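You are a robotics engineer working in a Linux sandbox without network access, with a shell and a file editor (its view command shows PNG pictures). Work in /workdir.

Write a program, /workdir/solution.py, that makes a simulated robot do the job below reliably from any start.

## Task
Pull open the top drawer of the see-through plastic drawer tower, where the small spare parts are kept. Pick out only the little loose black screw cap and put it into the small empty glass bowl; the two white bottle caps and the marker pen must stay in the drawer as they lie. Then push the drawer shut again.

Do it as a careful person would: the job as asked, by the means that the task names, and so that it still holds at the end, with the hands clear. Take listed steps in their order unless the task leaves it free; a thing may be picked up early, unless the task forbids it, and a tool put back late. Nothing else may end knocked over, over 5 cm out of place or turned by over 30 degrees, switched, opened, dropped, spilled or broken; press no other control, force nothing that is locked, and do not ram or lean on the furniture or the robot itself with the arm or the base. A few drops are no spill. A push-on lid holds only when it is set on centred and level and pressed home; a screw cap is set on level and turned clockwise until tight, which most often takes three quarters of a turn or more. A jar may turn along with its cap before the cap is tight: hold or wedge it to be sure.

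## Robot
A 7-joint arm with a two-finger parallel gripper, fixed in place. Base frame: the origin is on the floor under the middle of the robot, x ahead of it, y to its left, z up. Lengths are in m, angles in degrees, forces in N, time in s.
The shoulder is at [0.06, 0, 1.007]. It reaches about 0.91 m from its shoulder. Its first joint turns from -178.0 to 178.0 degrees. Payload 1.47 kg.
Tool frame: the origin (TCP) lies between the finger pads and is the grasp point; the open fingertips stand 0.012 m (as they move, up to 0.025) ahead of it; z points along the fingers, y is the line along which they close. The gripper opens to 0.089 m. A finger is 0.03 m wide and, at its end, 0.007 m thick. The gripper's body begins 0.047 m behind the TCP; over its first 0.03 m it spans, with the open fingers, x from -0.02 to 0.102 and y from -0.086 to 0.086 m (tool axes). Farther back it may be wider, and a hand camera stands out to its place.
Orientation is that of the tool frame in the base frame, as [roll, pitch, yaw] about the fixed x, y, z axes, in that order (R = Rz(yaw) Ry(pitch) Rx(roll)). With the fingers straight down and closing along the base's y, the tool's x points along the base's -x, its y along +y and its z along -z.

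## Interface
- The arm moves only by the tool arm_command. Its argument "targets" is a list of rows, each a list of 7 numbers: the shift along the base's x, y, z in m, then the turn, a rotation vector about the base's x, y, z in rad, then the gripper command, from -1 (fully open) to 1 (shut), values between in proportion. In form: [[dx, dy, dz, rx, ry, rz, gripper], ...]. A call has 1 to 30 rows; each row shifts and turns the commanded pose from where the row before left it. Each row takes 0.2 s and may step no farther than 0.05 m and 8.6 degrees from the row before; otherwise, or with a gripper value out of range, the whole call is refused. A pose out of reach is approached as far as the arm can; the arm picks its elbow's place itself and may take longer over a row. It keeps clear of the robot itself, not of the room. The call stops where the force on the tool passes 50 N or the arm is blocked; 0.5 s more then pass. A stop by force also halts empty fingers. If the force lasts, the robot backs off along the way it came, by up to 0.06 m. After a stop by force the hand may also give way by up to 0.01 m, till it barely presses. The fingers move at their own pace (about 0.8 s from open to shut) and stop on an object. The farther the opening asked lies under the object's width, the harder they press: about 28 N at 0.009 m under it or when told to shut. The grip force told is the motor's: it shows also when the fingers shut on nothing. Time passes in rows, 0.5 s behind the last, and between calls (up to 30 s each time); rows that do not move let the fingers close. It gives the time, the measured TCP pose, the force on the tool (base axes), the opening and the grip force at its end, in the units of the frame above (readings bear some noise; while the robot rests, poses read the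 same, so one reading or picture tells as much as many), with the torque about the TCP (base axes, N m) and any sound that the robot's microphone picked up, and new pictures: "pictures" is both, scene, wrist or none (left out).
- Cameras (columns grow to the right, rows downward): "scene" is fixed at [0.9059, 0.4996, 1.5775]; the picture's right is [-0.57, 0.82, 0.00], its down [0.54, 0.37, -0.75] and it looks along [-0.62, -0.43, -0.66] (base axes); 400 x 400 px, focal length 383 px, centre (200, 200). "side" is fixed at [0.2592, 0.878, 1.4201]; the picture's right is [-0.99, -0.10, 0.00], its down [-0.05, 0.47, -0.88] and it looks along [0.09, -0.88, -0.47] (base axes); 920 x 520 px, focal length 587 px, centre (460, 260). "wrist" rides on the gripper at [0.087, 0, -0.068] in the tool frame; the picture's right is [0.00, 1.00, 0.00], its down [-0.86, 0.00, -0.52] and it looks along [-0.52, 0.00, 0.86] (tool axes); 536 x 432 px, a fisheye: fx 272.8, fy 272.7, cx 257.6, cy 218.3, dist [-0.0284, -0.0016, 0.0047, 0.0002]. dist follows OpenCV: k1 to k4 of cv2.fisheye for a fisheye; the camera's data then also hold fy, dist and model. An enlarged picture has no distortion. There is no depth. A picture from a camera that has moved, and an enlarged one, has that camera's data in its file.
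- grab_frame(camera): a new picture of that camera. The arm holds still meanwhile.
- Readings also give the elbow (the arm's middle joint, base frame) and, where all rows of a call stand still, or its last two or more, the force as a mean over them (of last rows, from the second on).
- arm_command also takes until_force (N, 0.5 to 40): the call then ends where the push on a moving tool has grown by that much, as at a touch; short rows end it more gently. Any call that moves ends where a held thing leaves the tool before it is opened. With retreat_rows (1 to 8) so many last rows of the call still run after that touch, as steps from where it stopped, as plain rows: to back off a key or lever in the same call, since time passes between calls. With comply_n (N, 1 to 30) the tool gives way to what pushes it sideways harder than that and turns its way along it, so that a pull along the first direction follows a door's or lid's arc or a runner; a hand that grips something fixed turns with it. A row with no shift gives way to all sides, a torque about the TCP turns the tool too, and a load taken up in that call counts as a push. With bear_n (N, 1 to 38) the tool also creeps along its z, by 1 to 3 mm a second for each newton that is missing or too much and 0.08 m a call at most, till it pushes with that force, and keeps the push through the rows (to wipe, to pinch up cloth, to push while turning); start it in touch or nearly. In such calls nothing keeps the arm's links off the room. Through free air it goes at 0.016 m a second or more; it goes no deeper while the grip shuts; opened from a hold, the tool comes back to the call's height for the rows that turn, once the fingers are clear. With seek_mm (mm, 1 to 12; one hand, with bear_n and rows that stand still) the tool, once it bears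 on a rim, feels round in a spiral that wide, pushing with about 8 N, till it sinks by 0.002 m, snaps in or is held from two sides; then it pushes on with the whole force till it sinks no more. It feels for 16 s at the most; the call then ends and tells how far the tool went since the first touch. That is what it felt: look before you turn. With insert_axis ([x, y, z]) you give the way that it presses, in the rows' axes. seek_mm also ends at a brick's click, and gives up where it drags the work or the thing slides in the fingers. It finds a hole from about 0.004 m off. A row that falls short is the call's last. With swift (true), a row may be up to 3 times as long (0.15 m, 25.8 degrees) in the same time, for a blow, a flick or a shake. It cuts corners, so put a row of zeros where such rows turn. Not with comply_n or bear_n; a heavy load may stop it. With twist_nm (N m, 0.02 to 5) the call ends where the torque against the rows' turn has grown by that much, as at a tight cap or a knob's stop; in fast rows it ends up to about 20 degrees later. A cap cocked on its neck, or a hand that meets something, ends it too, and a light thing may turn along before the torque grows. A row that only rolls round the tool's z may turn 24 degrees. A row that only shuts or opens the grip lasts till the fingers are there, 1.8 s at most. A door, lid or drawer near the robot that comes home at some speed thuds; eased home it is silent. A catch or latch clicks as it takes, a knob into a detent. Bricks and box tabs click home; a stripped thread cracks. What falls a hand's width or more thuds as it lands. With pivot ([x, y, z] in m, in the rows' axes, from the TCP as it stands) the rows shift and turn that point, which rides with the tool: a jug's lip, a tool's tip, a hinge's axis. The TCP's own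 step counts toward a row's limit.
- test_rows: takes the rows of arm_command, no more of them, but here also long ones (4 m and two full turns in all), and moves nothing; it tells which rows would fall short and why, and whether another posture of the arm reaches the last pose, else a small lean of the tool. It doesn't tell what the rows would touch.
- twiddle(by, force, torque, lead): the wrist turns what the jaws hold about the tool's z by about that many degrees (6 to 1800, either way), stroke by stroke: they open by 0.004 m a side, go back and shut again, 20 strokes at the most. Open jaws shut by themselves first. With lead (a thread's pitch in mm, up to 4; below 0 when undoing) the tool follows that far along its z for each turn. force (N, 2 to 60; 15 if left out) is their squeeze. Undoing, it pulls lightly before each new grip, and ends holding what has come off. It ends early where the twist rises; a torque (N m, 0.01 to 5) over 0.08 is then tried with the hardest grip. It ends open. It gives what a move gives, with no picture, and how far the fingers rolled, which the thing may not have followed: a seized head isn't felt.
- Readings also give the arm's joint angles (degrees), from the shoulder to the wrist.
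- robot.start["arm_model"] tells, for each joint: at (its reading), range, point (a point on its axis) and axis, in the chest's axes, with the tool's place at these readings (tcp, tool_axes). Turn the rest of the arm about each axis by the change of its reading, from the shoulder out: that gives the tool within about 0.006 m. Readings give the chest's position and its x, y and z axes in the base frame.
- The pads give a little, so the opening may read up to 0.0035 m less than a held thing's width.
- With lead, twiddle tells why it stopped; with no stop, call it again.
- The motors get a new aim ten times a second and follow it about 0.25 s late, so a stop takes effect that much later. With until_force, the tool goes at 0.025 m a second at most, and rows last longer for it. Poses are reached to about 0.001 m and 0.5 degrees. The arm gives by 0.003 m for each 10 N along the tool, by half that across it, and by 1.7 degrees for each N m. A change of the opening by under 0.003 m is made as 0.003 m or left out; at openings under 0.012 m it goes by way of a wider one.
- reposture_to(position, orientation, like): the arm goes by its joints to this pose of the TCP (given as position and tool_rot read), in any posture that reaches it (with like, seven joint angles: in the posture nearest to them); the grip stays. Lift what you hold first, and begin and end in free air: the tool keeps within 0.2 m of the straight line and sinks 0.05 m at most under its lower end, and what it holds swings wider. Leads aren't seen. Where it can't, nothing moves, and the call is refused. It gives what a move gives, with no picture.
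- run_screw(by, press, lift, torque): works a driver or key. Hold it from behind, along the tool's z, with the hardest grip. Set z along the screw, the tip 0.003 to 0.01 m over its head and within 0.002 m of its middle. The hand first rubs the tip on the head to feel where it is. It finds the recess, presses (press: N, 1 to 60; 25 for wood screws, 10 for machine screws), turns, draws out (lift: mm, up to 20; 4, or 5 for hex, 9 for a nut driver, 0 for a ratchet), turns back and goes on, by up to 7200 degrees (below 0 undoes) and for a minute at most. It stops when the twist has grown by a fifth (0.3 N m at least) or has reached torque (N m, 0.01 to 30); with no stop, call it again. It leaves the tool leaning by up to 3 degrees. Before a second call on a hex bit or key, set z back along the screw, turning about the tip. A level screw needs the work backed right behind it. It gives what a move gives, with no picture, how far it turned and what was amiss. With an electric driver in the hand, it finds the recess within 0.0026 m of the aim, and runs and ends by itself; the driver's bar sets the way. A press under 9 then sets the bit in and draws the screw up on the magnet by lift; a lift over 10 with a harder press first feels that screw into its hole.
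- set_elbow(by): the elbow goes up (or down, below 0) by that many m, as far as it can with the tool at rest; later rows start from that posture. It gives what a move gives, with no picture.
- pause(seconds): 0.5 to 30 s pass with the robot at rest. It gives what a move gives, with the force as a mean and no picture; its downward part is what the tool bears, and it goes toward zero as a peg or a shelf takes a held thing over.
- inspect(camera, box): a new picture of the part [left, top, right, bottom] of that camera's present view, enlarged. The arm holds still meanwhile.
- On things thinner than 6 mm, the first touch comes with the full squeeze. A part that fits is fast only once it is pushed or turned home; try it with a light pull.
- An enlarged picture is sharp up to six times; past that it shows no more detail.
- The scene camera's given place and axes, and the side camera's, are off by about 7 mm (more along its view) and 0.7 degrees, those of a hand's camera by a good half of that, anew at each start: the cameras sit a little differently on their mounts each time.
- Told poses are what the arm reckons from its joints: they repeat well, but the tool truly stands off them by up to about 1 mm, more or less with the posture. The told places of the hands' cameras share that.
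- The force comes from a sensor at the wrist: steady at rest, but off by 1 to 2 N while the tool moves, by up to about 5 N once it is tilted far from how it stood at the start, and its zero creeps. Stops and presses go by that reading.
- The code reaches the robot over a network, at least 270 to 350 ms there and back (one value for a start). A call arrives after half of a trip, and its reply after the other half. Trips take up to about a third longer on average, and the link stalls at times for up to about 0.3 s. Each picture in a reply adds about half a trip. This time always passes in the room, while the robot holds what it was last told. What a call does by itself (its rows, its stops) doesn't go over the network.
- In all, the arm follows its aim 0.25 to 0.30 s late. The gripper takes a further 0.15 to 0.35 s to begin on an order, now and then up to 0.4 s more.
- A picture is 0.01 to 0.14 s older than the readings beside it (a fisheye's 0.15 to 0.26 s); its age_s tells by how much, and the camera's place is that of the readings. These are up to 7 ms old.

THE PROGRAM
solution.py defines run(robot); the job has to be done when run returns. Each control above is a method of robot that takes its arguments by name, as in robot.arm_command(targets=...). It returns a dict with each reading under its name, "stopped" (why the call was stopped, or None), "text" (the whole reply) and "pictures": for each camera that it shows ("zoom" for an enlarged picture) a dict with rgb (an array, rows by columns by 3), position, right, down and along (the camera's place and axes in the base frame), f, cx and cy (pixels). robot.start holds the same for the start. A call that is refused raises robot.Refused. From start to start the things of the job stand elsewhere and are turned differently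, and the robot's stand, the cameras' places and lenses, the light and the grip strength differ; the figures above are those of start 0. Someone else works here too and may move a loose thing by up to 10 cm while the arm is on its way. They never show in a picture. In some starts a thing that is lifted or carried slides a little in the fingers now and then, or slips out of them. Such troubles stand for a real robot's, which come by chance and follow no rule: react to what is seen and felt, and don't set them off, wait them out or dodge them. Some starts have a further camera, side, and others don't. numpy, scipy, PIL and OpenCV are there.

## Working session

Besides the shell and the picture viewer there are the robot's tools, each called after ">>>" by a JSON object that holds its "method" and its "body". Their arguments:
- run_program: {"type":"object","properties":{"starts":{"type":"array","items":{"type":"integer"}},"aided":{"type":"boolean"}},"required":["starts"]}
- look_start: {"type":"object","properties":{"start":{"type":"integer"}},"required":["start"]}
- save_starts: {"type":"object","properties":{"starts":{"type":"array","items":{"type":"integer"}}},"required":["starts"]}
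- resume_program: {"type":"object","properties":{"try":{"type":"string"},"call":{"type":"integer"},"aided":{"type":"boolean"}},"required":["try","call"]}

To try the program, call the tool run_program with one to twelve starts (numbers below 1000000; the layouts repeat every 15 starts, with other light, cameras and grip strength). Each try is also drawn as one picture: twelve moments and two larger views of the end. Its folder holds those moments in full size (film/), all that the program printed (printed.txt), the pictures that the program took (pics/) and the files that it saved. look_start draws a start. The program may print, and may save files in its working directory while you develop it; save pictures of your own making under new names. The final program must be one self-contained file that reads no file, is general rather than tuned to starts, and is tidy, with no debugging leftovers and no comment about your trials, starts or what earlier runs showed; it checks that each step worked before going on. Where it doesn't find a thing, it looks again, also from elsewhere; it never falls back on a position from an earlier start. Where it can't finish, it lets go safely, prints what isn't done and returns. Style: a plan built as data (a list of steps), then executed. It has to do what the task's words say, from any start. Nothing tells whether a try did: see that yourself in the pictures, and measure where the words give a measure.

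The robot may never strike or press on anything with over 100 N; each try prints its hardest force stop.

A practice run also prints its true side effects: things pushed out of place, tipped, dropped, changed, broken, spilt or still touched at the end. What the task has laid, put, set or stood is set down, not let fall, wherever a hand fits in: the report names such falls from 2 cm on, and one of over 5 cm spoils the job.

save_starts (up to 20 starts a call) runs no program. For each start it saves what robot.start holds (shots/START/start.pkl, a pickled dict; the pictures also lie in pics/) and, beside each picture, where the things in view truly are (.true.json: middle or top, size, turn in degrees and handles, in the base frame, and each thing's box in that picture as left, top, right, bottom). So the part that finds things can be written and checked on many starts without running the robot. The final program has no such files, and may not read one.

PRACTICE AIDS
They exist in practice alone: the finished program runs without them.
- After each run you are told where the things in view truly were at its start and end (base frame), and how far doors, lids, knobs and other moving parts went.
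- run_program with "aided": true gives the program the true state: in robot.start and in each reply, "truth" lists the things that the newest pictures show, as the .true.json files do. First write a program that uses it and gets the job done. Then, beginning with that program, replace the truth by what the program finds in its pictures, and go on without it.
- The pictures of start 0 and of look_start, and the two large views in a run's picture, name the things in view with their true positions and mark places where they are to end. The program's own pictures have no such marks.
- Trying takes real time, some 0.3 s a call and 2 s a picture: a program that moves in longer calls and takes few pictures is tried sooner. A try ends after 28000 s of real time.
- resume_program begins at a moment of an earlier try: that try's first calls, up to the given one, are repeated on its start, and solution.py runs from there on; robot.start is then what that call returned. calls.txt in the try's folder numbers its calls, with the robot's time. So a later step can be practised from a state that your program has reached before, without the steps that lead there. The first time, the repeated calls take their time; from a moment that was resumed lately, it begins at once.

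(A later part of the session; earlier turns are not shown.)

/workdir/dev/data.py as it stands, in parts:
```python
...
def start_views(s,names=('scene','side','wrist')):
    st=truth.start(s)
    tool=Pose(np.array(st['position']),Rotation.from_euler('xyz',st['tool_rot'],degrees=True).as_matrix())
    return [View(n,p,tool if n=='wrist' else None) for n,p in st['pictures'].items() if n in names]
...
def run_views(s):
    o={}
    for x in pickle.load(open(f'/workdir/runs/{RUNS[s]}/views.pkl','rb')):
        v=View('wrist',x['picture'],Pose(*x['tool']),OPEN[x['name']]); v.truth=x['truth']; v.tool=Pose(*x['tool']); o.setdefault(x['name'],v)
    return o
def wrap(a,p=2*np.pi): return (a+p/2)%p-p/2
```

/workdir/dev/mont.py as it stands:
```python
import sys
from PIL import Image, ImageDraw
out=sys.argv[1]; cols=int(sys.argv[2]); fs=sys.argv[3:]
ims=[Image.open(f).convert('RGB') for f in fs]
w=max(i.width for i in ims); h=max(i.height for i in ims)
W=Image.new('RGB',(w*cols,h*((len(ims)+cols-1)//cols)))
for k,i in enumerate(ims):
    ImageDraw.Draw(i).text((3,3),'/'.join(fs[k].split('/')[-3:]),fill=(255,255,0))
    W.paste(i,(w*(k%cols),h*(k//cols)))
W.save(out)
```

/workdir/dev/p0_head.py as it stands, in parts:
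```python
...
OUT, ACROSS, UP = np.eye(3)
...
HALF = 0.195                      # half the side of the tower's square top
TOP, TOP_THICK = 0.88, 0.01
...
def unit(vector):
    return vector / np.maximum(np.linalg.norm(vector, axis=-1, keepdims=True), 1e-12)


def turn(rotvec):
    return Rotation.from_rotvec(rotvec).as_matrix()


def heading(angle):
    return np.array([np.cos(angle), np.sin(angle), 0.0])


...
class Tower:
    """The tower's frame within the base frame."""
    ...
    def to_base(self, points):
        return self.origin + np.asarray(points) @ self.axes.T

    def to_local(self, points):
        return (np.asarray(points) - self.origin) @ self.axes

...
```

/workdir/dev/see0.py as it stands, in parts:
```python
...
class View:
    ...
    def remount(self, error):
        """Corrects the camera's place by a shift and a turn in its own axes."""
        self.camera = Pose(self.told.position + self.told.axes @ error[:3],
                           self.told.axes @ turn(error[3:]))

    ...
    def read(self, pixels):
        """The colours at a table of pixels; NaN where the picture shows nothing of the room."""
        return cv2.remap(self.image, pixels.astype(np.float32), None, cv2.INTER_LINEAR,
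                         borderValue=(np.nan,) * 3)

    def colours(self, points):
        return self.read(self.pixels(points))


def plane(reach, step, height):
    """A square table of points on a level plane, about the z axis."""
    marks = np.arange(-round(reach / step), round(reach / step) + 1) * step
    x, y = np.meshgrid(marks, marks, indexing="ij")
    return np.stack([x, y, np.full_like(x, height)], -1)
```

View /tmp/m1.png

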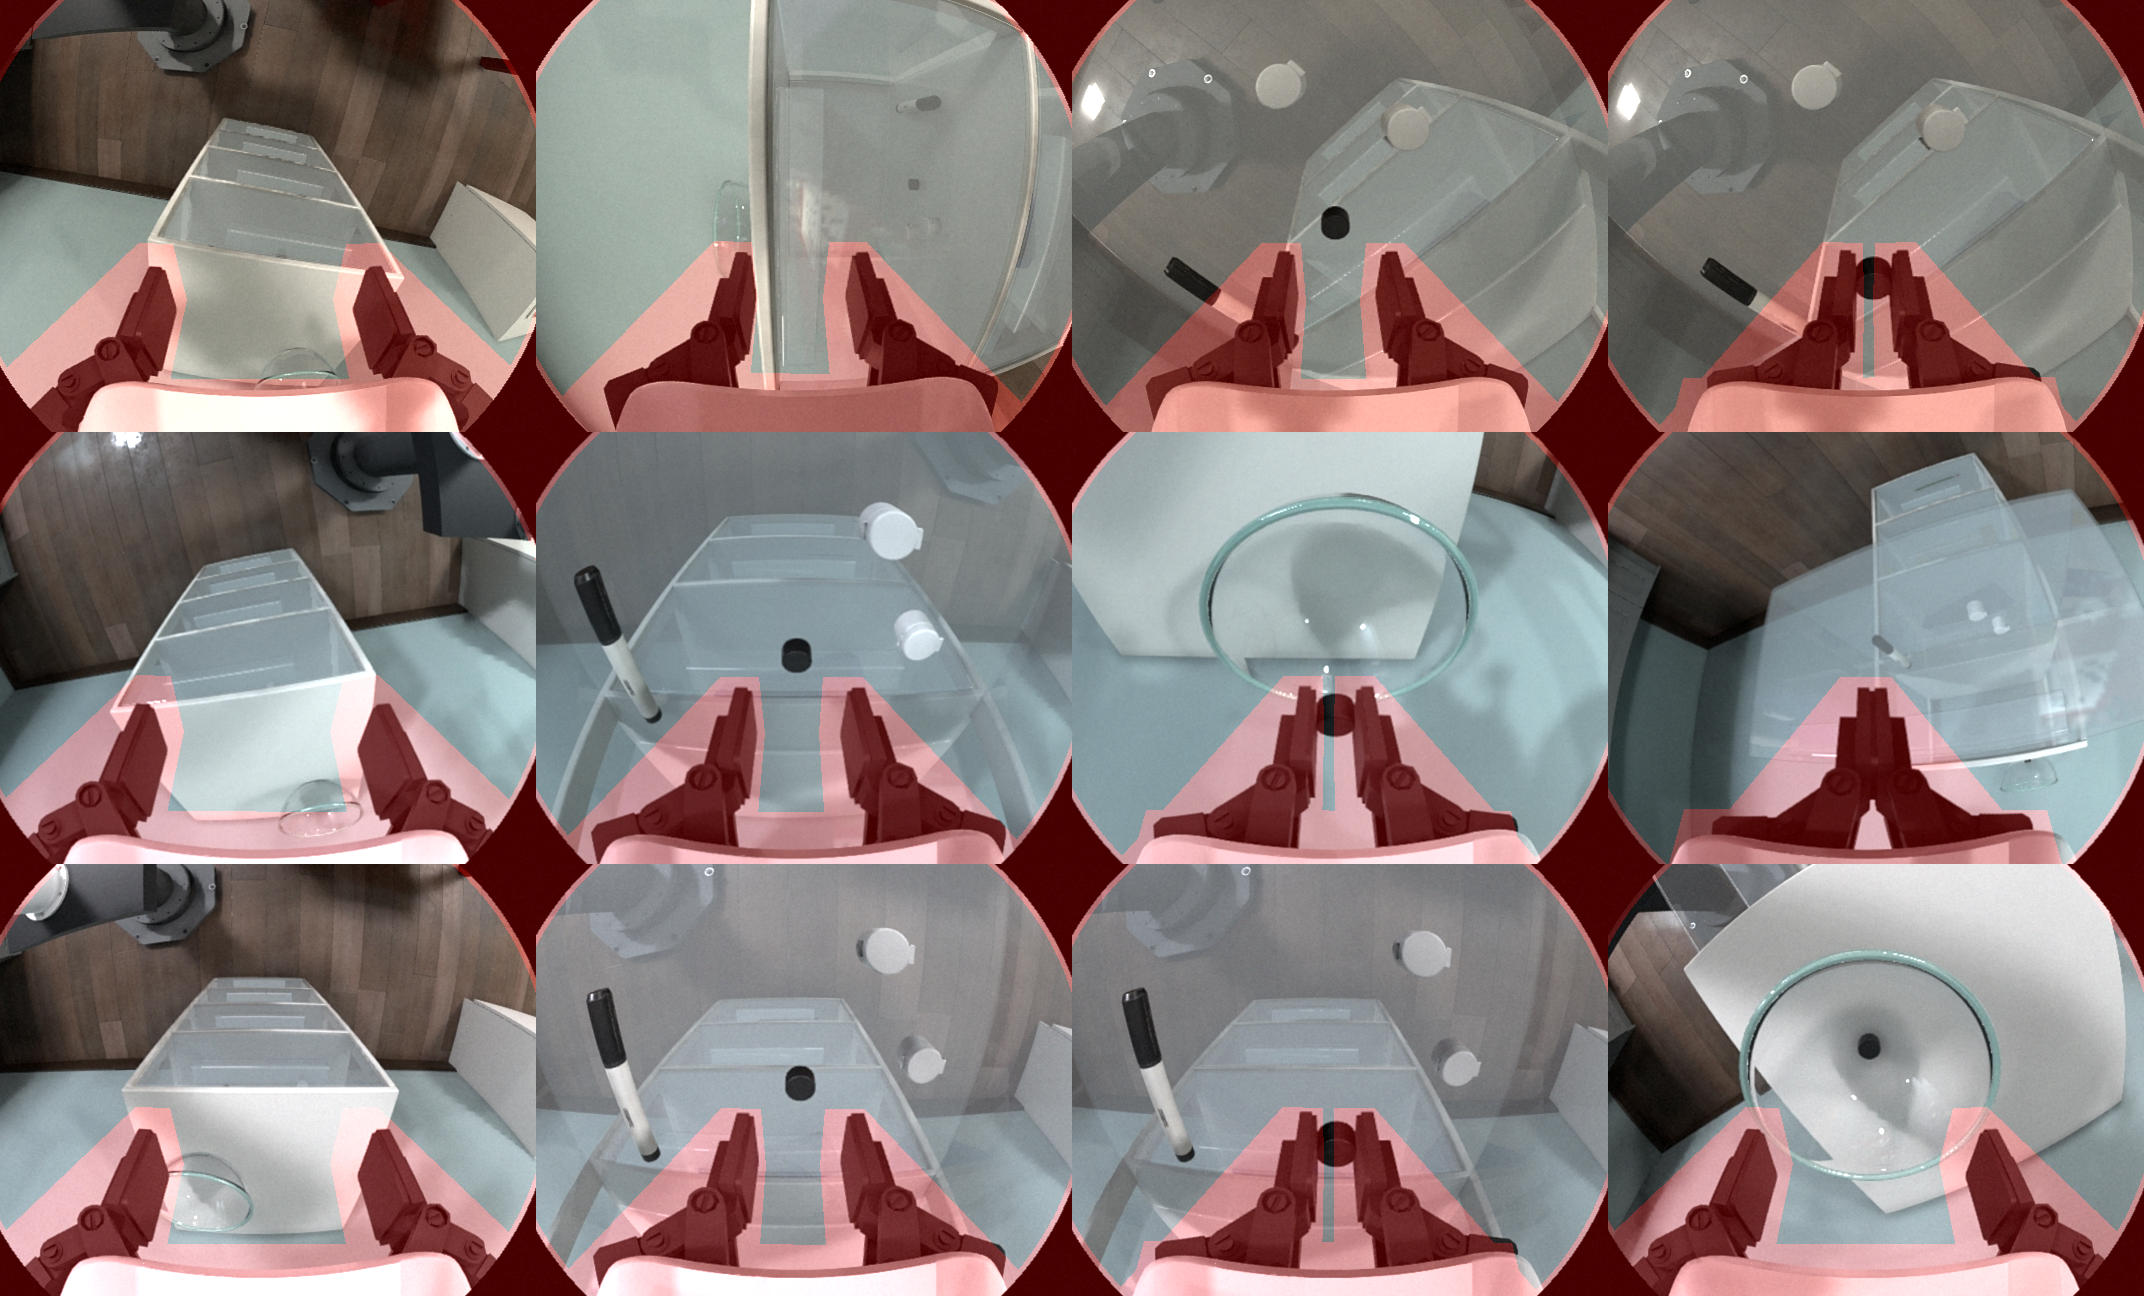

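```bash
cd /workdir && cat > dev/see1.py <<'E'
TONE = np.array([1.5, -0.5, 0], np.float32)     # brightens pale grey against a cold or dark ground


def find_top(views):
    """Where a square like the tower's top shows best: its frame, but for quarter turns, and how
    many of its sides show, summed over the views."""
    span = 25
    table = plane(1.2, HALF / span, TOP)
    radius = np.linalg.norm(table[..., :2], axis=-1)
    best = (0.0, None)
    for yaw in np.radians(np.arange(0, 90, 3)):
        points = table @ turn(yaw * UP).T
        score = np.zeros(radius.shape)
        for view in views:
            tone = view.colours(points) @ TONE
            for axis in (0, 1):
                rise = np.tanh((np.roll(tone, -1, axis) - np.roll(tone, 1, axis)) / 0.15)
                rise = ndimage.uniform_filter1d(np.nan_to_num(rise), 2 * span + 1, 1 - axis)
                for sign in (1, -1):
                    side = ndimage.maximum_filter1d(sign * rise, 3, axis)
                    score += np.roll(side, sign * span, axis)
        score[(radius < 0.35) | (radius > 1.0)] = 0
        if score.max() > best[0]:
            best = (score.max(), Tower(*points.reshape(-1, 3)[score.argmax(), :2], yaw))
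    return best


def outline(eye):
    """The tower's edges as seen from a point, whichever face is its front. Each is a row of
    points, a direction along it and one toward its brighter side."""
    edges = []
    for quarter in range(4):
        normal, along = heading(quarter * np.pi / 2), heading((quarter + 1) * np.pi / 2)
        across = np.linspace(-0.15, 0.15, 11)[:, None] * along + HALF * normal
        if eye @ normal < HALF:
            edges.append((across + TOP * UP, along, -normal))
            continue
        edges += [(across + (TOP - TOP_THICK) * UP, along, UP), (across[::2], along, UP)]
        for side in (along, -along):
            if eye @ side < HALF:
                edges.append((HALF * (normal + side) + np.linspace(0.05, 0.83, 14)[:, None] * UP, UP, -side))
    return edges


def match_edges(view, tower, reach):
    """Searches the picture across each edge of the tower. Returns the edges' points, their
    normals in the picture, and the pixels at which the edge shows (NaN where it doesn't)."""
    matches = []
    offsets = np.arange(-reach - 1, reach + 1.1, 0.5)
    for points, along, bright in outline(tower.to_local(view.camera.position)):
        pixels, ahead, inside = (view.pixels(tower.to_base(points + 0.002 * by)) for by in (0 * UP, along, bright))
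        tangent = unit(ahead - pixels)
        normal = tangent[:, ::-1] * (1, -1)
        normal *= np.sign(((inside - pixels) * normal).sum(1, keepdims=True))
        strips = pixels[:, None] + offsets[:, None] * normal[:, None]
        tone = np.mean([view.read(strips + shift * tangent[:, None]) for shift in (-4, -2, 0, 2, 4)], 0) @ TONE
        rise = tone[:, 4:] - tone[:, :-4]
        seen = np.isfinite(rise).all(1)
        rise, pixels, normal = rise[seen], pixels[seen], normal[seen]
        peak = rise[:, 1:-1].argmax(1) + 1
        low, top, high = (rise[np.arange(len(rise)), peak + step] for step in (-1, 0, 1))
        shift = offsets[peak + 2] + 0.25 * (low - high) / np.minimum(low - 2 * top + high, -1e-6)
        shift[(top < 0.03) | (top < np.maximum(low, high))] = np.nan
        matches.append((points[seen], normal, pixels + shift[:, None] * normal))
    return [np.concatenate(part) for part in zip(*matches)]


def fit_tower(views, tower, reaches=(18, 9, 4, 3)):
    """Fits the tower's place and the cameras' mounting errors to the edges in the views. Returns
    the tower, the errors by camera and the share of the edges that match in each view."""
    names = sorted({view.name for view in views})
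    spread = np.concatenate([np.repeat((0.004, 0.006) if name == "wrist" else (0.008, 0.012), 3) for name in names])

    def unpack(values):
        return Tower(*values[:3]), dict(zip(names, (values[3:] * spread).reshape(-1, 6)))

    def misses(values):
        tower, errors = unpack(values)
        for view, (points, normals, pixels) in zip(views, matches):
            view.remount(errors[view.name])
            yield ((view.pixels(tower.to_base(points)) - pixels) * normals).sum(1)

    def residuals(values):
        miss = np.nan_to_num(np.concatenate(list(misses(values))))
        scale = reach / 5
        return np.r_[0.7 * np.sign(miss) * scale * np.sqrt(np.log1p((miss / scale) ** 2)), values[3:]]

    values = np.r_[tower.place, np.zeros(len(spread))]
    for view in views:
        view.remount(np.zeros(6))
    for reach in reaches:
        matches = [match_edges(view, Tower(*values[:3]), reach) for view in views]
        values = optimize.least_squares(residuals, values, x_scale="jac", max_nfev=15).x
    return *unpack(values), [np.mean(np.abs(miss) < 1.2) if len(miss) else 0.0 for miss in misses(values)]
E
cat > dev/t_fit.py <<'E'
import sys,time
for f in ('p0_head','see0','see1','data'): exec(open(f'/workdir/dev/{f}.py').read())
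from PIL import Image
np.set_printoptions(precision=2,suppress=True,linewidth=200)
def draw(v,T,z=2):
    im=cv2.resize(np.clip(v.lens['rgb']*1.5,0,255).astype(np.uint8),None,fx=z,fy=z,interpolation=cv2.INTER_CUBIC)
    pts,n,px=match_edges(v,T,3)
    for p,q in zip(v.pixels(T.to_base(pts)),px):
        cv2.circle(im,tuple(((p+.5)*z-.5).round().astype(int).tolist()),2,(0,255,0) if np.linalg.norm(p-q)<1.2 else (255,0,0),-1)
    return im
def err(T,s):
    t=truth.tower(s); d=Tower(*t).to_local(T.origin)
    return f'n {d[0]*1000:5.1f} t {d[1]*1000:5.1f} yaw {np.degrees(wrap(T.place[2]-t[2],np.pi/2)):5.2f}'
if __name__=='__main__':
  names=sys.argv[1].split(',')
  for s in eval(sys.argv[2]):
    V=start_views(s,names); sc,T0=find_top(V); t0=time.time()
    T,E,sh=fit_tower(V,T0)
    print(s,f'{sc:.1f}',err(T0,s),'->',err(T,s),np.array(sh),{k:(e*1000).round().astype(int).tolist() for k,e in E.items()},f'{time.time()-t0:.1f}s')
    for v in V: Image.fromarray(draw(v,T)).save(f'/tmp/f_{s}_{v.name}.png')
E
python dev/t_fit.py scene,wrist "range(55)"; python dev/mont.py /tmp/m1.png 2 /tmp/f_52_{scene,wrist}.png /tmp/f_19_{scene,wrist}.png
```

```text
0 5.0 n  10.2 t -10.5 yaw  0.00 -> n  -5.1 t  -3.2 yaw  0.35 [1. 1.] {'scene': [-5, 0, -1, 1, -9, 7], 'wrist': [1, 0, -1, -2, 4, 1]} 0.1s
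1 5.5 n   4.4 t   2.2 yaw  0.00 -> n   6.9 t   3.7 yaw -0.10 [0.89 0.81] {'scene': [-2, 4, 12, 6, 6, 2], 'wrist': [1, -2, 1, -4, 11, 3]} 0.1s
2 5.3 n  12.2 t   2.2 yaw  0.00 -> n   1.9 t   5.4 yaw  0.04 [0.78 0.99] {'scene': [3, 5, 1, -14, 11, -3], 'wrist': [0, -1, 0, -3, 4, 2]} 0.1s
3 4.5 n  20.0 t   2.2 yaw  0.00 -> n   2.6 t  -1.0 yaw -0.14 [1. 1.] {'scene': [3, 1, 1, -3, 7, -4], 'wrist': [0, 1, -1, -6, -2, 0]} 0.1s
4 6.3 n  11.9 t   2.4 yaw  0.00 -> n   4.6 t  -5.3 yaw  0.36 [0.97 1.  ] {'scene': [-6, 4, 10, 2, -8, 1], 'wrist': [2, 0, -3, -1, 5, 1]} 0.1s
5 6.5 n  10.9 t   2.4 yaw  0.00 -> n   5.3 t  -8.0 yaw  0.12 [1.  0.9] {'scene': [-8, 0, 0, 8, -5, -9], 'wrist': [2, -1, 0, -6, -1, -2]} 0.1s
6 6.4 n   0.7 t  -1.0 yaw  0.00 -> n  -0.1 t  -3.0 yaw -0.05 [1.   0.92] {'scene': [-6, 5, 9, -10, 0, -4], 'wrist': [0, 1, -5, 2, 3, -1]} 0.1s
7 5.3 n   4.1 t  -2.7 yaw  0.00 -> n  -3.4 t  -4.0 yaw -0.10 [1.   0.95] {'scene': [-2, -2, 9, 2, 2, -7], 'wrist': [1, 4, -3, -6, -1, 0]} 0.1s
8 5.0 n  20.0 t -13.4 yaw  0.00 -> n   5.2 t   1.4 yaw  0.12 [0.8  0.86] {'scene': [1, -3, -9, 20, 4, -5], 'wrist': [0, 3, -7, -4, -5, -2]} 0.1s
9 6.1 n   0.7 t  -1.0 yaw  0.00 -> n  -2.9 t  -6.0 yaw  0.05 [1.   0.83] {'scene': [-4, 1, -4, -5, -8, 5], 'wrist': [-1, 0, -2, -3, 2, 0]} 0.1s
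10 5.3 n  -0.3 t   1.7 yaw  0.00 -> n  -0.1 t   5.4 yaw -0.07 [0.94 1.  ] {'scene': [-3, -3, 1, 1, 4, -4], 'wrist': [1, -2, 3, 3, 3, -1]} 0.1s
11 5.5 n  11.9 t  -5.4 yaw  0.00 -> n  -3.2 t  -0.2 yaw -0.01 [1.   0.98] {'scene': [0, -2, -12, 4, -6, -4], 'wrist': [-2, 1, -4, -1, -4, 1]} 0.1s
12 5.0 n  10.2 t  -8.5 yaw  0.00 -> n  -4.8 t -16.7 yaw  0.12 [0.97 1.  ] {'scene': [-2, -10, -12, 3, 0, -13], 'wrist': [0, -2, 3, -3, 0, 2]} 0.1s
13 5.9 n   9.0 t   3.8 yaw  0.00 -> n   4.0 t   0.3 yaw -0.21 [1.   0.98] {'scene': [-6, 0, -2, 3, -9, 4], 'wrist': [1, 0, 2, 0, 3, 0]} 0.1s
14 6.5 n  11.9 t  -5.4 yaw  0.00 -> n   5.7 t   5.7 yaw -0.10 [1.   0.99] {'scene': [1, -9, -11, 6, -2, -1], 'wrist': [0, -2, 3, -1, -2, -1]} 0.1s
15 6.7 n  18.0 t  -2.7 yaw  0.00 -> n  -2.8 t  -4.0 yaw  0.21 [0.98 1.  ] {'scene': [0, -2, -4, 7, 0, -1], 'wrist': [0, 0, 1, -1, -2, -1]} 0.1s
16 6.6 n  12.2 t  -5.6 yaw  0.00 -> n   2.0 t  -2.7 yaw -0.13 [0.95 0.99] {'scene': [-3, 1, -10, 0, 0, -3], 'wrist': [2, 2, -4, -9, 1, -1]} 0.1s
17 5.3 n  12.2 t  -5.6 yaw  0.00 -> n   6.2 t  -3.3 yaw  0.07 [0.88 0.95] {'scene': [4, 3, -5, -1, 1, 10], 'wrist': [1, -3, 2, -2, 1, -1]} 0.1s
18 5.8 n   4.4 t   2.2 yaw  0.00 -> n   2.3 t  -0.5 yaw -0.06 [0.97 0.87] {'scene': [3, 5, 3, -12, 2, 13], 'wrist': [1, 1, 0, -4, 7, 3]} 0.1s
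19 4.1 n -27.1 t  -5.4 yaw  0.00 -> n  -3.4 t   3.7 yaw  0.04 [0.94 1.  ] {'scene': [3, 1, -2, -4, 12, -1], 'wrist': [0, 0, 1, -1, 3, 2]} 0.1s
20 6.3 n  10.9 t  -5.4 yaw  0.00 -> n   3.0 t  -8.1 yaw -0.20 [0.94 0.72] {'scene': [2, 3, -7, 5, 8, -1], 'wrist': [-1, -1, -2, -4, -3, -2]} 0.1s
21 6.9 n   8.5 t   6.8 yaw  0.00 -> n  -0.2 t  -2.2 yaw -0.02 [0.95 0.9 ] {'scene': [1, -1, -2, 3, -1, 1], 'wrist': [0, 3, -4, -5, 7, 5]} 0.1s
22 5.3 n   4.1 t   5.1 yaw  0.00 -> n   0.6 t  10.6 yaw  0.00 [1.   0.98] {'scene': [8, -6, -8, -3, 7, -5], 'wrist': [-1, 3, -3, -3, -6, 0]} 0.1s
23 6.7 n   4.4 t  10.0 yaw  0.00 -> n   0.0 t   1.1 yaw  0.04 [0.97 0.96] {'scene': [1, 1, -4, -4, -10, -1], 'wrist': [-1, 1, -2, 0, -4, 1]} 0.1s
24 5.8 n  -7.1 t   6.8 yaw  0.00 -> n  -0.8 t  -2.2 yaw  0.12 [0.99 0.8 ] {'scene': [2, 3, 9, -6, 11, 1], 'wrist': [1, 1, 0, -9, 6, 2]} 0.1s
25 4.7 n  -0.3 t   9.5 yaw  0.00 -> n   2.8 t  -3.7 yaw -0.08 [1. 1.] {'scene': [2, 2, 5, -12, 1, 0], 'wrist': [0, 0, 1, -5, -2, -1]} 0.1s
26 4.7 n  -3.7 t  10.2 yaw  0.00 -> n  -2.6 t   5.4 yaw  0.22 [1.   0.98] {'scene': [0, -1, -1, -5, 3, -1], 'wrist': [0, 0, -1, -1, 2, 0]} 0.1s
27 5.1 n  10.2 t  -0.7 yaw  0.00 -> n   2.6 t  -1.6 yaw -0.10 [0.97 1.  ] {'scene': [-1, -4, -5, 5, 3, -1], 'wrist': [0, 0, 0, -2, 1, 0]} 0.1s
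28 5.4 n   9.0 t   3.8 yaw  0.00 -> n  -0.8 t   0.7 yaw -0.22 [1. 1.] {'scene': [3, -2, -1, 4, 4, 0], 'wrist': [-1, -1, 2, 0, 4, 3]} 0.1s
29 6.5 n  11.9 t   2.4 yaw  0.00 -> n   4.1 t   4.5 yaw -0.15 [1.   0.93] {'scene': [-3, -6, 1, 6, 7, -12], 'wrist': [1, 3, -4, -4, 1, 0]} 0.1s
30 6.0 n  18.0 t  -2.7 yaw  0.00 -> n   5.3 t   6.3 yaw -0.22 [0.84 0.96] {'scene': [4, -4, 1, 1, -1, 14], 'wrist': [0, 1, 0, -4, -3, -2]} 0.1s
31 6.4 n  12.2 t -13.4 yaw  0.00 -> n   0.2 t  -2.7 yaw  0.03 [0.92 0.96] {'scene': [5, -1, -2, -10, -5, 9], 'wrist': [-1, 1, -3, -2, -2, 0]} 0.1s
32 4.7 n  -3.4 t  -5.6 yaw  0.00 -> n   0.6 t   4.6 yaw -0.13 [0.98 0.9 ] {'scene': [8, 0, -4, -1, 19, 2], 'wrist': [0, 3, -2, -4, 2, 0]} 0.1s
33 4.2 n  12.2 t  -5.6 yaw  0.00 -> n   1.0 t   0.6 yaw  0.04 [1. 1.] {'scene': [4, -1, -1, 5, 13, -14], 'wrist': [0, 5, -6, -7, -1, 0]} 0.1s
34 6.0 n  -3.7 t   2.4 yaw  0.00 -> n  -2.9 t  -0.7 yaw -0.09 [0.89 0.88] {'scene': [0, 0, -8, -5, -5, 0], 'wrist': [-1, 1, -3, -3, -3, 0]} 0.1s
35 4.6 n   3.1 t  -5.4 yaw  0.00 -> n   6.4 t  -5.1 yaw  0.34 [0.9  0.96] {'scene': [-2, 4, -9, -2, 3, -14], 'wrist': [-2, 0, -4, -1, -4, -1]} 0.1s
36 5.6 n  24.1 t   6.8 yaw  0.00 -> n   4.9 t   4.3 yaw  0.11 [1.   0.97] {'scene': [2, 3, 4, 5, -4, 4], 'wrist': [0, 2, -2, -7, -3, -2]} 0.1s
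37 4.9 n   4.1 t  12.9 yaw  0.00 -> n   2.0 t   1.8 yaw  0.25 [0.98 0.95] {'scene': [0, 2, -6, 0, -1, 3], 'wrist': [-1, 1, -4, -7, 5, 2]} 0.1s
38 6.3 n  12.2 t  -5.6 yaw  0.00 -> n  -2.7 t  -2.6 yaw -0.06 [0.96 0.91] {'scene': [-3, -1, -7, 5, -4, 4], 'wrist': [0, 0, -3, -3, -5, -4]} 0.1s
39 5.8 n   8.5 t  -1.0 yaw  0.00 -> n  -4.6 t  -1.3 yaw  0.06 [0.97 1.  ] {'scene': [1, -5, -3, -1, 4, -11], 'wrist': [0, 0, 1, -4, 3, 3]} 0.1s
40 4.6 n  -0.3 t  -6.1 yaw  0.00 -> n  -2.2 t  -1.6 yaw  0.17 [1.   0.94] {'scene': [1, 3, -5, 2, 1, 9], 'wrist': [-1, 0, -2, -5, 2, 0]} 0.1s
41 5.5 n  -3.7 t  -5.4 yaw  0.00 -> n  -5.6 t   2.6 yaw -0.78 [0.81 0.9 ] {'scene': [4, 1, 1, 7, 0, 12], 'wrist': [-1, 2, -2, -1, 1, 1]} 0.1s
42 5.7 n  10.2 t  -0.7 yaw  0.00 -> n   0.4 t  -1.7 yaw  0.48 [0.94 0.89] {'scene': [6, -1, 13, 8, -6, 3], 'wrist': [-1, 2, 2, 0, 4, 6]} 0.1s
43 6.0 n   9.0 t -11.8 yaw  0.00 -> n   5.2 t   4.3 yaw -0.07 [1.   0.92] {'scene': [-1, 3, 4, -11, 8, -9], 'wrist': [0, 3, -4, -5, -2, -2]} 0.1s
44 5.5 n  27.5 t  -5.4 yaw  0.00 -> n   3.6 t  -2.8 yaw  0.05 [1.   0.67] {'scene': [0, -1, -6, 7, -5, -2], 'wrist': [-1, 2, -4, -5, -4, -1]} 0.1s
45 5.4 n   2.4 t  -2.7 yaw  0.00 -> n  -4.2 t   0.9 yaw -0.46 [1.   0.93] {'scene': [-3, 0, -1, -2, -5, -1], 'wrist': [1, 1, -3, 6, -1, 0]} 0.1s
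46 5.4 n   4.4 t   2.2 yaw  0.00 -> n  -3.2 t   7.3 yaw -0.05 [0.86 0.93] {'scene': [4, 2, 1, -2, 5, -2], 'wrist': [0, 2, -5, -1, 2, 2]} 0.1s
47 4.8 n  27.8 t   2.2 yaw  0.00 -> n   1.9 t  -2.0 yaw -0.06 [0.8  0.97] {'scene': [-2, 0, -2, 2, -5, -1], 'wrist': [1, 5, -8, -12, 5, 3]} 0.1s
48 5.5 n  12.2 t   2.2 yaw  0.00 -> n   1.5 t  -2.2 yaw  0.09 [0.89 0.96] {'scene': [0, 6, -6, -1, 5, 1], 'wrist': [2, 0, -2, -5, 9, 4]} 0.1s
49 6.1 n   4.1 t  10.2 yaw  0.00 -> n  -4.9 t   5.3 yaw  0.08 [0.92 0.97] {'scene': [0, -2, 5, -4, -2, -9], 'wrist': [1, 3, -3, -9, 2, 2]} 0.1s
50 5.8 n  -4.7 t  -5.4 yaw  0.00 -> n  -1.8 t  -0.3 yaw  0.07 [0.94 0.94] {'scene': [0, 1, -2, -12, 3, 9], 'wrist': [0, -2, 3, 3, -1, -2]} 0.1s
51 5.1 n   8.5 t  -1.0 yaw  0.00 -> n  -3.0 t  -8.7 yaw -0.11 [1.   0.97] {'scene': [-4, -3, 4, 2, 0, -10], 'wrist': [2, 3, -6, -4, 6, 2]} 0.1s
52 6.0 n  50.9 t   5.1 yaw  0.00 -> n   0.9 t   5.2 yaw -0.21 [1.   0.93] {'scene': [-3, -1, 8, 12, -6, 1], 'wrist': [1, 0, -2, -1, 5, 2]} 0.1s
53 6.5 n  20.0 t  10.0 yaw  0.00 -> n   0.4 t   1.4 yaw  0.03 [1.   0.93] {'scene': [-1, 4, -8, 5, -4, -10], 'wrist': [-2, 3, -6, -8, -4, 1]} 0.1s
54 6.6 n  16.3 t   6.8 yaw  0.00 -> n  -1.5 t   1.1 yaw -0.45 [1. 1.] {'scene': [-2, 0, -3, 1, -10, -7], 'wrist': [-1, 1, -3, -6, -5, 0]} 0.1s
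```

View /tmp/m1.png

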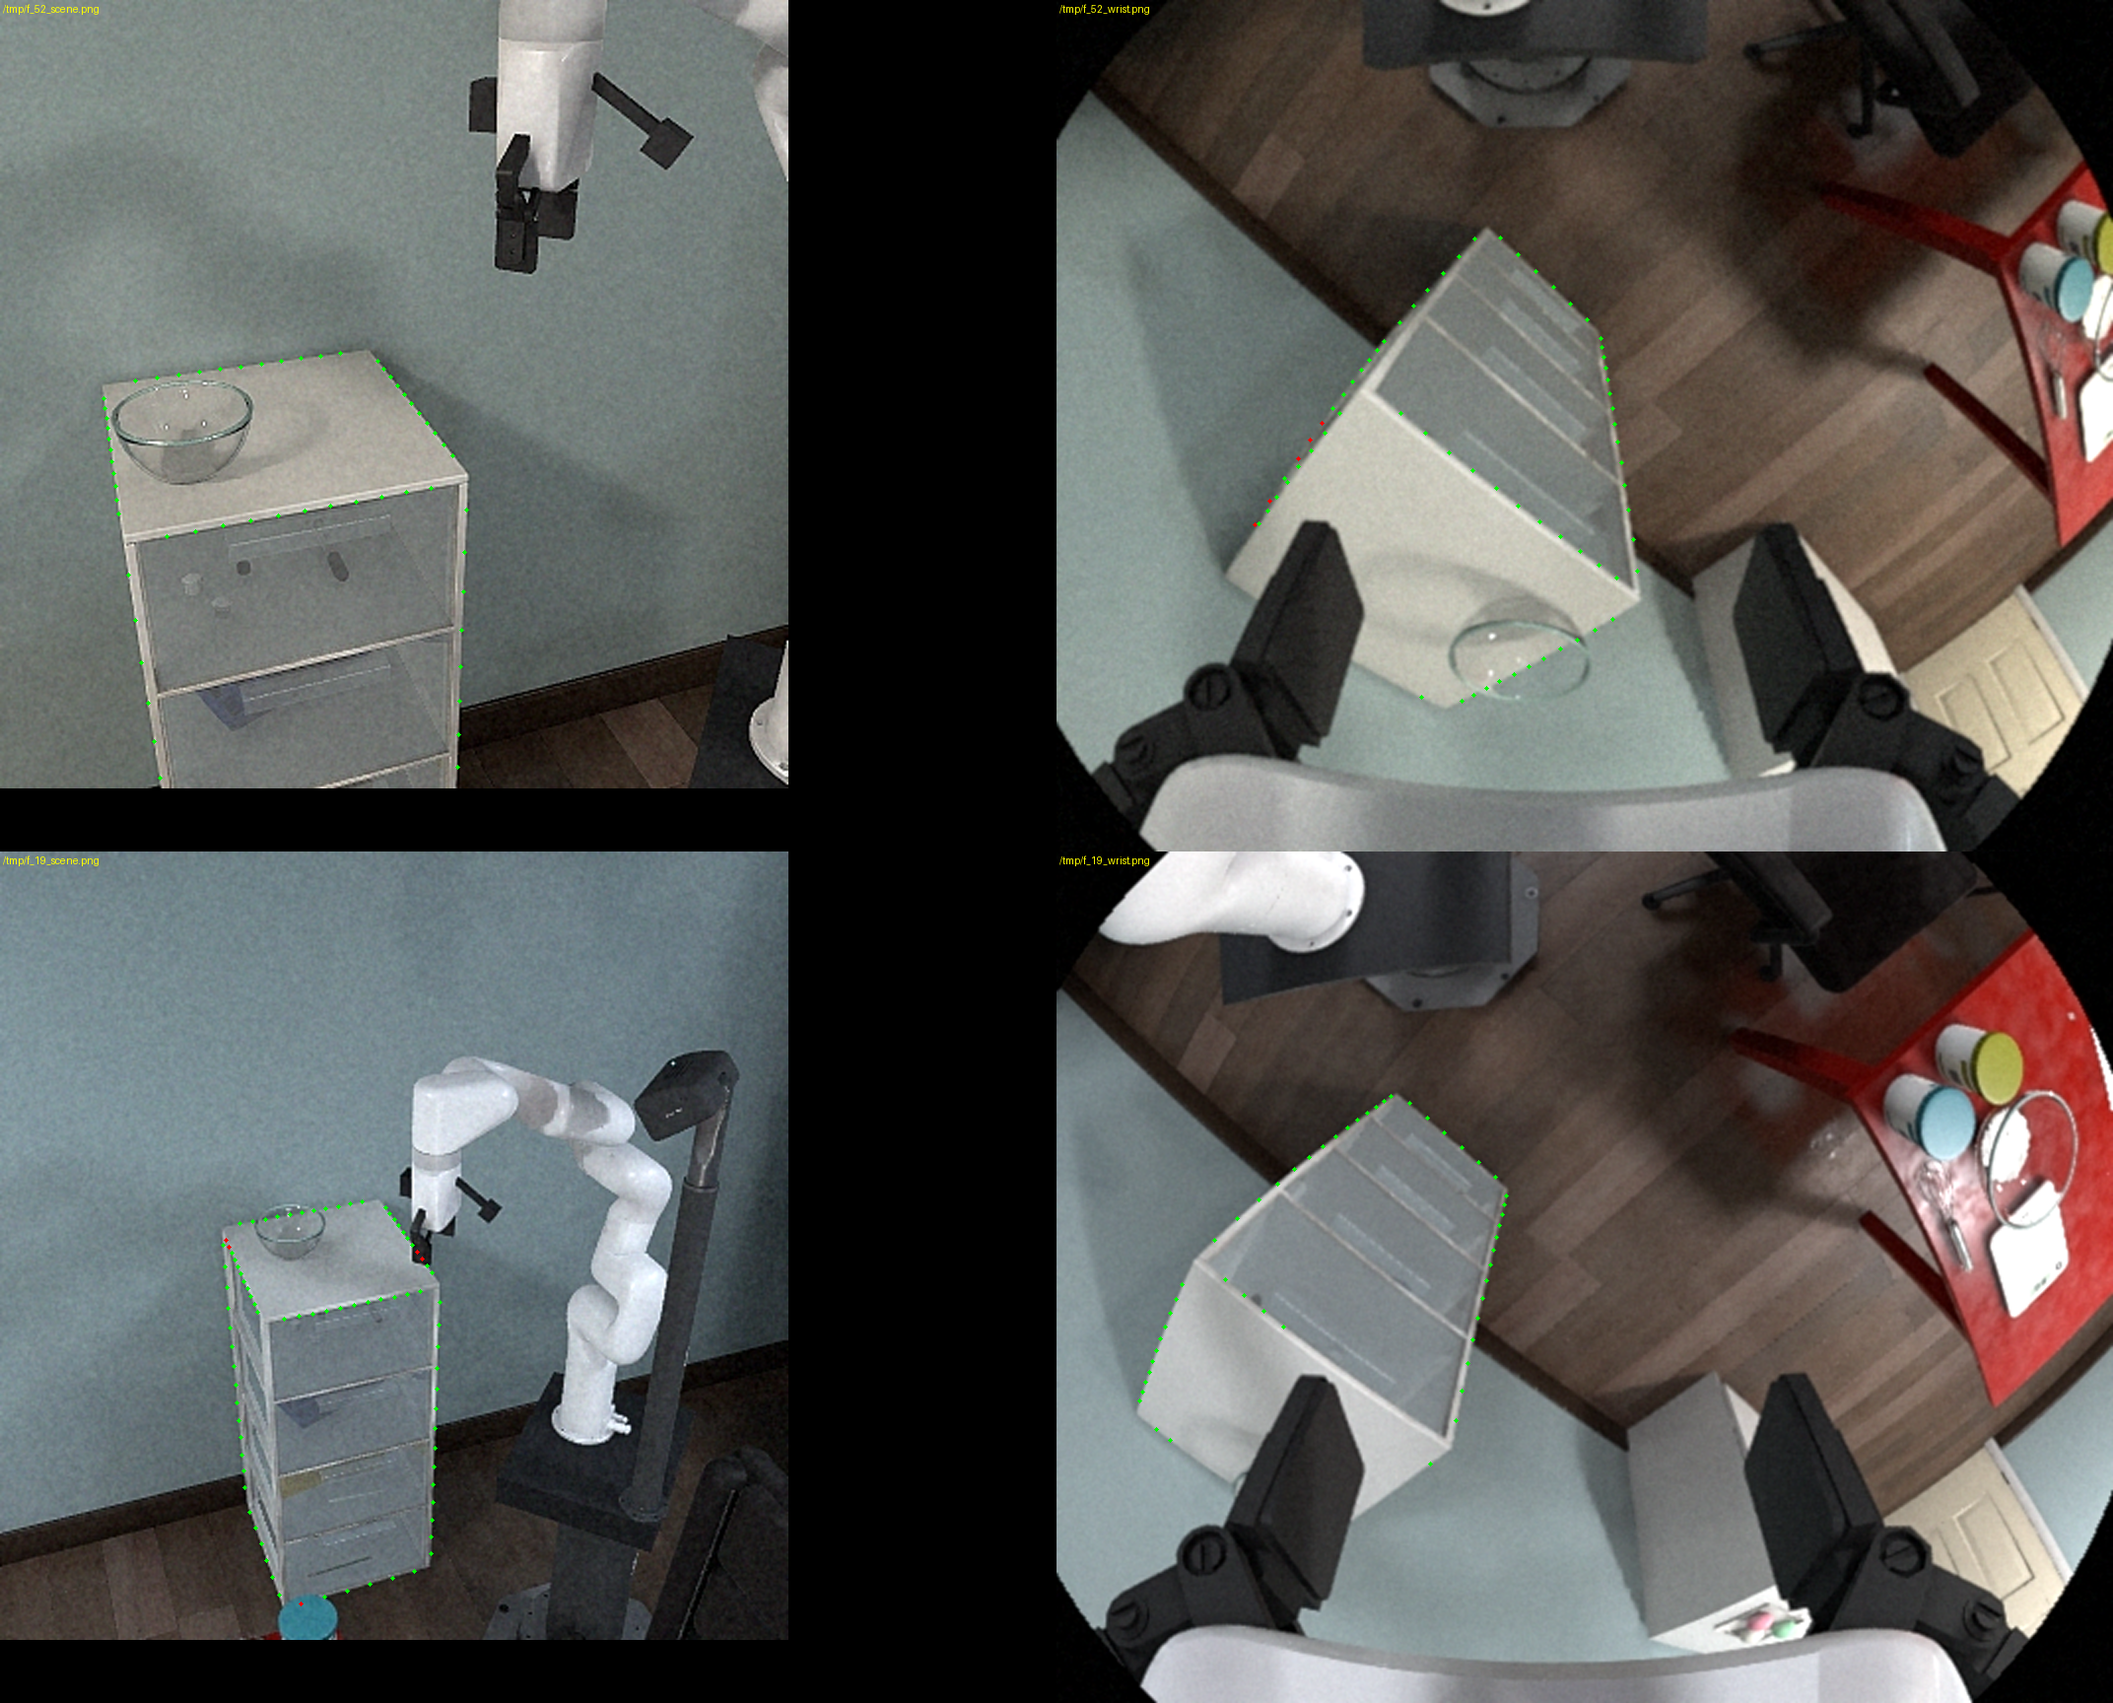

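```bash
cd /workdir && cat > dev/t_bias.py <<'E'
import sys,time
for f in ('p0_head','see0','see1','data'): exec(open(f'/workdir/dev/{f}.py').read())
np.set_printoptions(precision=2,suppress=True,linewidth=200)
D=[]
for s in RUNS:
    R=run_views(s); V=start_views(s,['wrist'])+[R[n] for n in ('front','oblique','placed')]
    if len(sys.argv)>1:
        for v in V: v.image=np.exp(v.image)/100
    T,E,sh=fit_tower(V,Tower(*truth.tower(s)))
    M=[match_edges(v,T,3) for v in V]
    for v,m in zip(V,M): v.cx0,v.cy0=v.lens['cx'],v.lens['cy']
    D.append((s,V,M,E['wrist']))
names='top half thick bottom bias dx dy front'.split()
def res(x,det=False):
    g=x[:8]; o=[]; kinds=[]
    for k,(s,V,M,e) in enumerate(D):
        T=Tower(*truth.tower(s)); e=x[8+6*k:14+6*k]
        for v,(p,n,px) in zip(V,M):
            v.remount(e/1000); q=p.copy()
            top=np.isclose(p[:,2],TOP); und=np.isclose(p[:,2],TOP-TOP_THICK); bot=np.isclose(p[:,2],0)
            q[top|und,2]+=g[0]/1000; q[und,2]-=g[2]/1000; q[bot,2]+=g[3]/1000
            q[np.isclose(p[:,0],HALF),0]+=g[7]/1000
            for a in (0,1): m=np.isclose(abs(p[:,a]),HALF); q[m,a]+=np.sign(p[m,a])*g[1]/1000
            r=((v.pixels(T.to_base(q))+g[5:7]-px)*n).sum(1)+g[4]
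            o.append(np.nan_to_num(r))
        o.append(e/5*.3)
    return np.concatenate(o+[g*0.01])
x=np.r_[np.zeros(8),np.concatenate([d[3]*1000 for d in D])]
r=optimize.least_squares(res,x,loss='cauchy',f_scale=.5)
print(dict(zip(names,r.x[:8].round(2))), 'rms',np.sqrt(np.mean(np.minimum(r.fun**2,1))))
print(r.x[8:].reshape(-1,6)); print(r.x[8:].reshape(-1,6).mean(0))
E
python dev/t_bias.py; python dev/t_bias.py lin
```

```text
{'top': np.float64(-10.37), 'half': np.float64(-0.44), 'thick': np.float64(-3.08), 'bottom': np.float64(-11.75), 'bias': np.float64(-0.33), 'dx': np.float64(-0.16), 'dy': np.float64(0.58), 'front': np.float64(1.79)} rms 0.46381086421385304
[[  1.    -7.77   3.81  -1.94   6.     5.53]
 [  6.55  -3.94   9.71  -7.35   8.     2.71]
 [  3.65  -3.91   7.78  -2.45   4.66   3.29]
 [ -1.95  -1.     6.67  -5.72  -2.64  -2.59]
 [ -4.19  -4.24   4.34  -0.74   4.18   2.01]
 [  3.82  -7.58   5.66  -6.04  -2.03   5.85]
 [  2.27  -3.53   0.23  -4.14  -0.71  -1.58]
 [ -2.42  -3.01  -4.06  -6.51  -2.38  -4.53]
 [ -5.14  -3.59   0.13   7.45   5.23   7.97]
 [  4.    -3.38  12.08   3.89   4.83  -3.8 ]
 [ -1.74  -1.99   1.81   1.74  -2.33   4.79]
 [ -0.93   0.6   12.98 -11.8   -0.15  11.83]
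 [ -5.06  -4.73   5.74  -4.01  10.43  -3.65]
 [ -3.08  -1.17  14.09  -2.45   0.97  -4.9 ]]
[-0.23 -3.52  5.78 -2.86  2.43  1.64]
{'top': np.float64(-9.99), 'half': np.float64(-0.87), 'thick': np.float64(-3.08), 'bottom': np.float64(-10.58), 'bias': np.float64(-0.26), 'dx': np.float64(-0.05), 'dy': np.float64(0.32), 'front': np.float64(1.98)} rms 0.4637329299109637
[[  0.89  -7.34   3.7   -0.4    6.31   5.25]
 [  6.88  -4.19   9.97  -6.36   8.14   3.11]
 [  3.77  -3.68   7.67  -1.12   4.8    3.36]
 [ -1.93  -0.65   6.52  -4.42  -2.25  -2.89]
 [ -4.03  -3.95   4.24   0.43   4.22   2.26]
 [  3.92  -7.17   5.48  -4.91  -1.94   5.57]
 [  2.62  -3.38   0.07  -3.08  -0.96  -1.14]
 [ -2.56  -2.28  -4.31  -4.53  -2.08  -5.06]
 [ -5.16  -2.86  -0.01   9.05   5.45   7.61]
 [  4.22  -2.95  12.03   5.37   4.86  -4.08]
 [ -1.67  -1.73   1.76   2.93  -2.15   4.87]
 [ -0.74   1.12  12.74 -10.16  -0.08  11.36]
 [ -5.68  -4.15   6.24  -1.95  11.39  -2.39]
 [ -2.74  -0.89  14.02  -1.35   0.81  -4.93]]
[-0.16 -3.15  5.72 -1.46  2.61  1.64]
```

```bash
cd /workdir && sed -i 's/o+\[g\*0.01\]/o+[g*np.array([30,.01,.01,.01,.01,.01,.01,.01])**1]/; s/q\[top|und,2\]+=g\[0\]\/1000; //' dev/t_bias.py && cat >> dev/t_bias.py <<'E'
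x=r.x.copy()
from collections import defaultdict
C=defaultdict(list)
for k,(s,V,M,e) in enumerate(D):
    T=Tower(*truth.tower(s)); e=x[8+6*k:14+6*k]
    for vi,(v,(p,n,px)) in enumerate(zip(V,M)):
        v.remount(e/1000)
        rr=((v.pixels(T.to_base(p))-px)*n).sum(1)
        for a,b in zip(p,rr):
            kind=('top' if np.isclose(a[2],TOP) else 'und' if np.isclose(a[2],TOP-TOP_THICK) else 'bot' if a[2]==0 else 'post')
            face=('F' if np.isclose(a[0],HALF) else 'B' if np.isclose(a[0],-HALF) else '')+('S' if np.isclose(abs(a[1]),HALF) else '')
            if np.isfinite(b): C[kind+face].append(b)
for k,v in sorted(C.items()): print(k,len(v),np.median(v).round(2),np.std(v).round(2))
E
python dev/t_bias.py; python dev/t_bias.py lin | (head -1; tail -11)
```

```text
{'top': np.float64(0.0), 'half': np.float64(-0.72), 'thick': np.float64(-2.95), 'bottom': np.float64(0.86), 'bias': np.float64(-0.38), 'dx': np.float64(-0.29), 'dy': np.float64(-0.51), 'front': np.float64(2.18)} rms 0.4869228904951372
[[  0.67  -2.88  -4.94   1.66   5.78   5.51]
 [  4.23   1.23   0.01  -3.89   9.95   3.23]
 [  3.47   1.11  -0.91   1.28   4.36   3.12]
 [ -2.3    4.09  -2.08  -1.93  -2.82  -2.86]
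 [ -6.02  -0.08  -5.44   1.72   5.76   2.54]
 [  3.7   -3.    -4.08  -3.04  -2.57   5.87]
 [  2.2    1.5   -8.55  -0.44  -1.08  -1.76]
 [ -5.45   1.28 -14.34  -4.4    0.7   -2.93]
 [ -5.47   1.56  -8.69  11.09   5.09   7.54]
 [  3.49   1.16   3.11   6.97   5.08  -3.95]
 [ -1.75   2.97  -6.9    5.38  -2.84   4.91]
 [ -1.19   5.42   4.57  -8.09  -0.29  11.28]
 [ -4.58   1.15  -3.53   0.03   8.85  -8.11]
 [ -3.16   3.75   5.43   1.18   0.6   -5.02]]
[-0.87  1.38 -3.31  0.54  2.61  1.38]
botF 237 1.08 0.52
botS 48 0.78 0.75
postBS 94 0.56 0.46
postFS 1037 0.78 0.58
topB 303 -0.49 1.05
topF 66 1.96 0.93
topS 497 0.12 0.75
undF 355 0.48 0.66
undS 65 -0.15 1.23
{'top': np.float64(0.0), 'half': np.float64(-1.17), 'thick': np.float64(-2.93), 'bottom': np.float64(1.89), 'bias': np.float64(-0.33), 'dx': np.float64(-0.32), 'dy': np.float64(-0.77), 'front': np.float64(2.39)} rms 0.486292240702711
```

```bash
cd /workdir && cat > dev/t_face.py <<'E'
import sys,time
for f in ('p0_head','see0','see1','data'): exec(open(f'/workdir/dev/{f}.py').read())
from PIL import Image
rows={0:[],1:[]}
for s in range(55):
    V=start_views(s,('scene','wrist','side')); T,E,sh=fit_tower(V,Tower(*truth.tower(s)))
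    for q in (0,1,3):
        F=Tower(*T.place[:2],T.place[2]+q*np.pi/2)
        z,y=np.meshgrid(np.arange(.9,.2,-.003),np.arange(-.21,.211,.002),indexing='ij')
        P=F.to_base(np.stack([np.full_like(y,HALF),y,z],-1))
        for v in V:
            e=F.to_local(v.camera.position)
            if e[0]>HALF+.1 and v.name!='side':
                im=np.nan_to_num(np.exp(v.colours(P))-10); im=np.clip(im*220/max(np.percentile(im,98),1),0,255).astype(np.uint8)
                cv2.putText(im,f'{s}{v.name[0]} {e[0]:.2f} {e[1]:.2f}',(2,228),0,.5,(255,255,0),1)
                rows[int(q>0)].append(im)
print(len(rows[0]),len(rows[1]))
L=rows[0][:30]+rows[1][:30]
Image.fromarray(np.vstack([np.hstack(L[i:i+10]) for i in range(0,60,10)])).save('/tmp/m1.png')
E
python dev/t_face.py
```

```text
76 58
```

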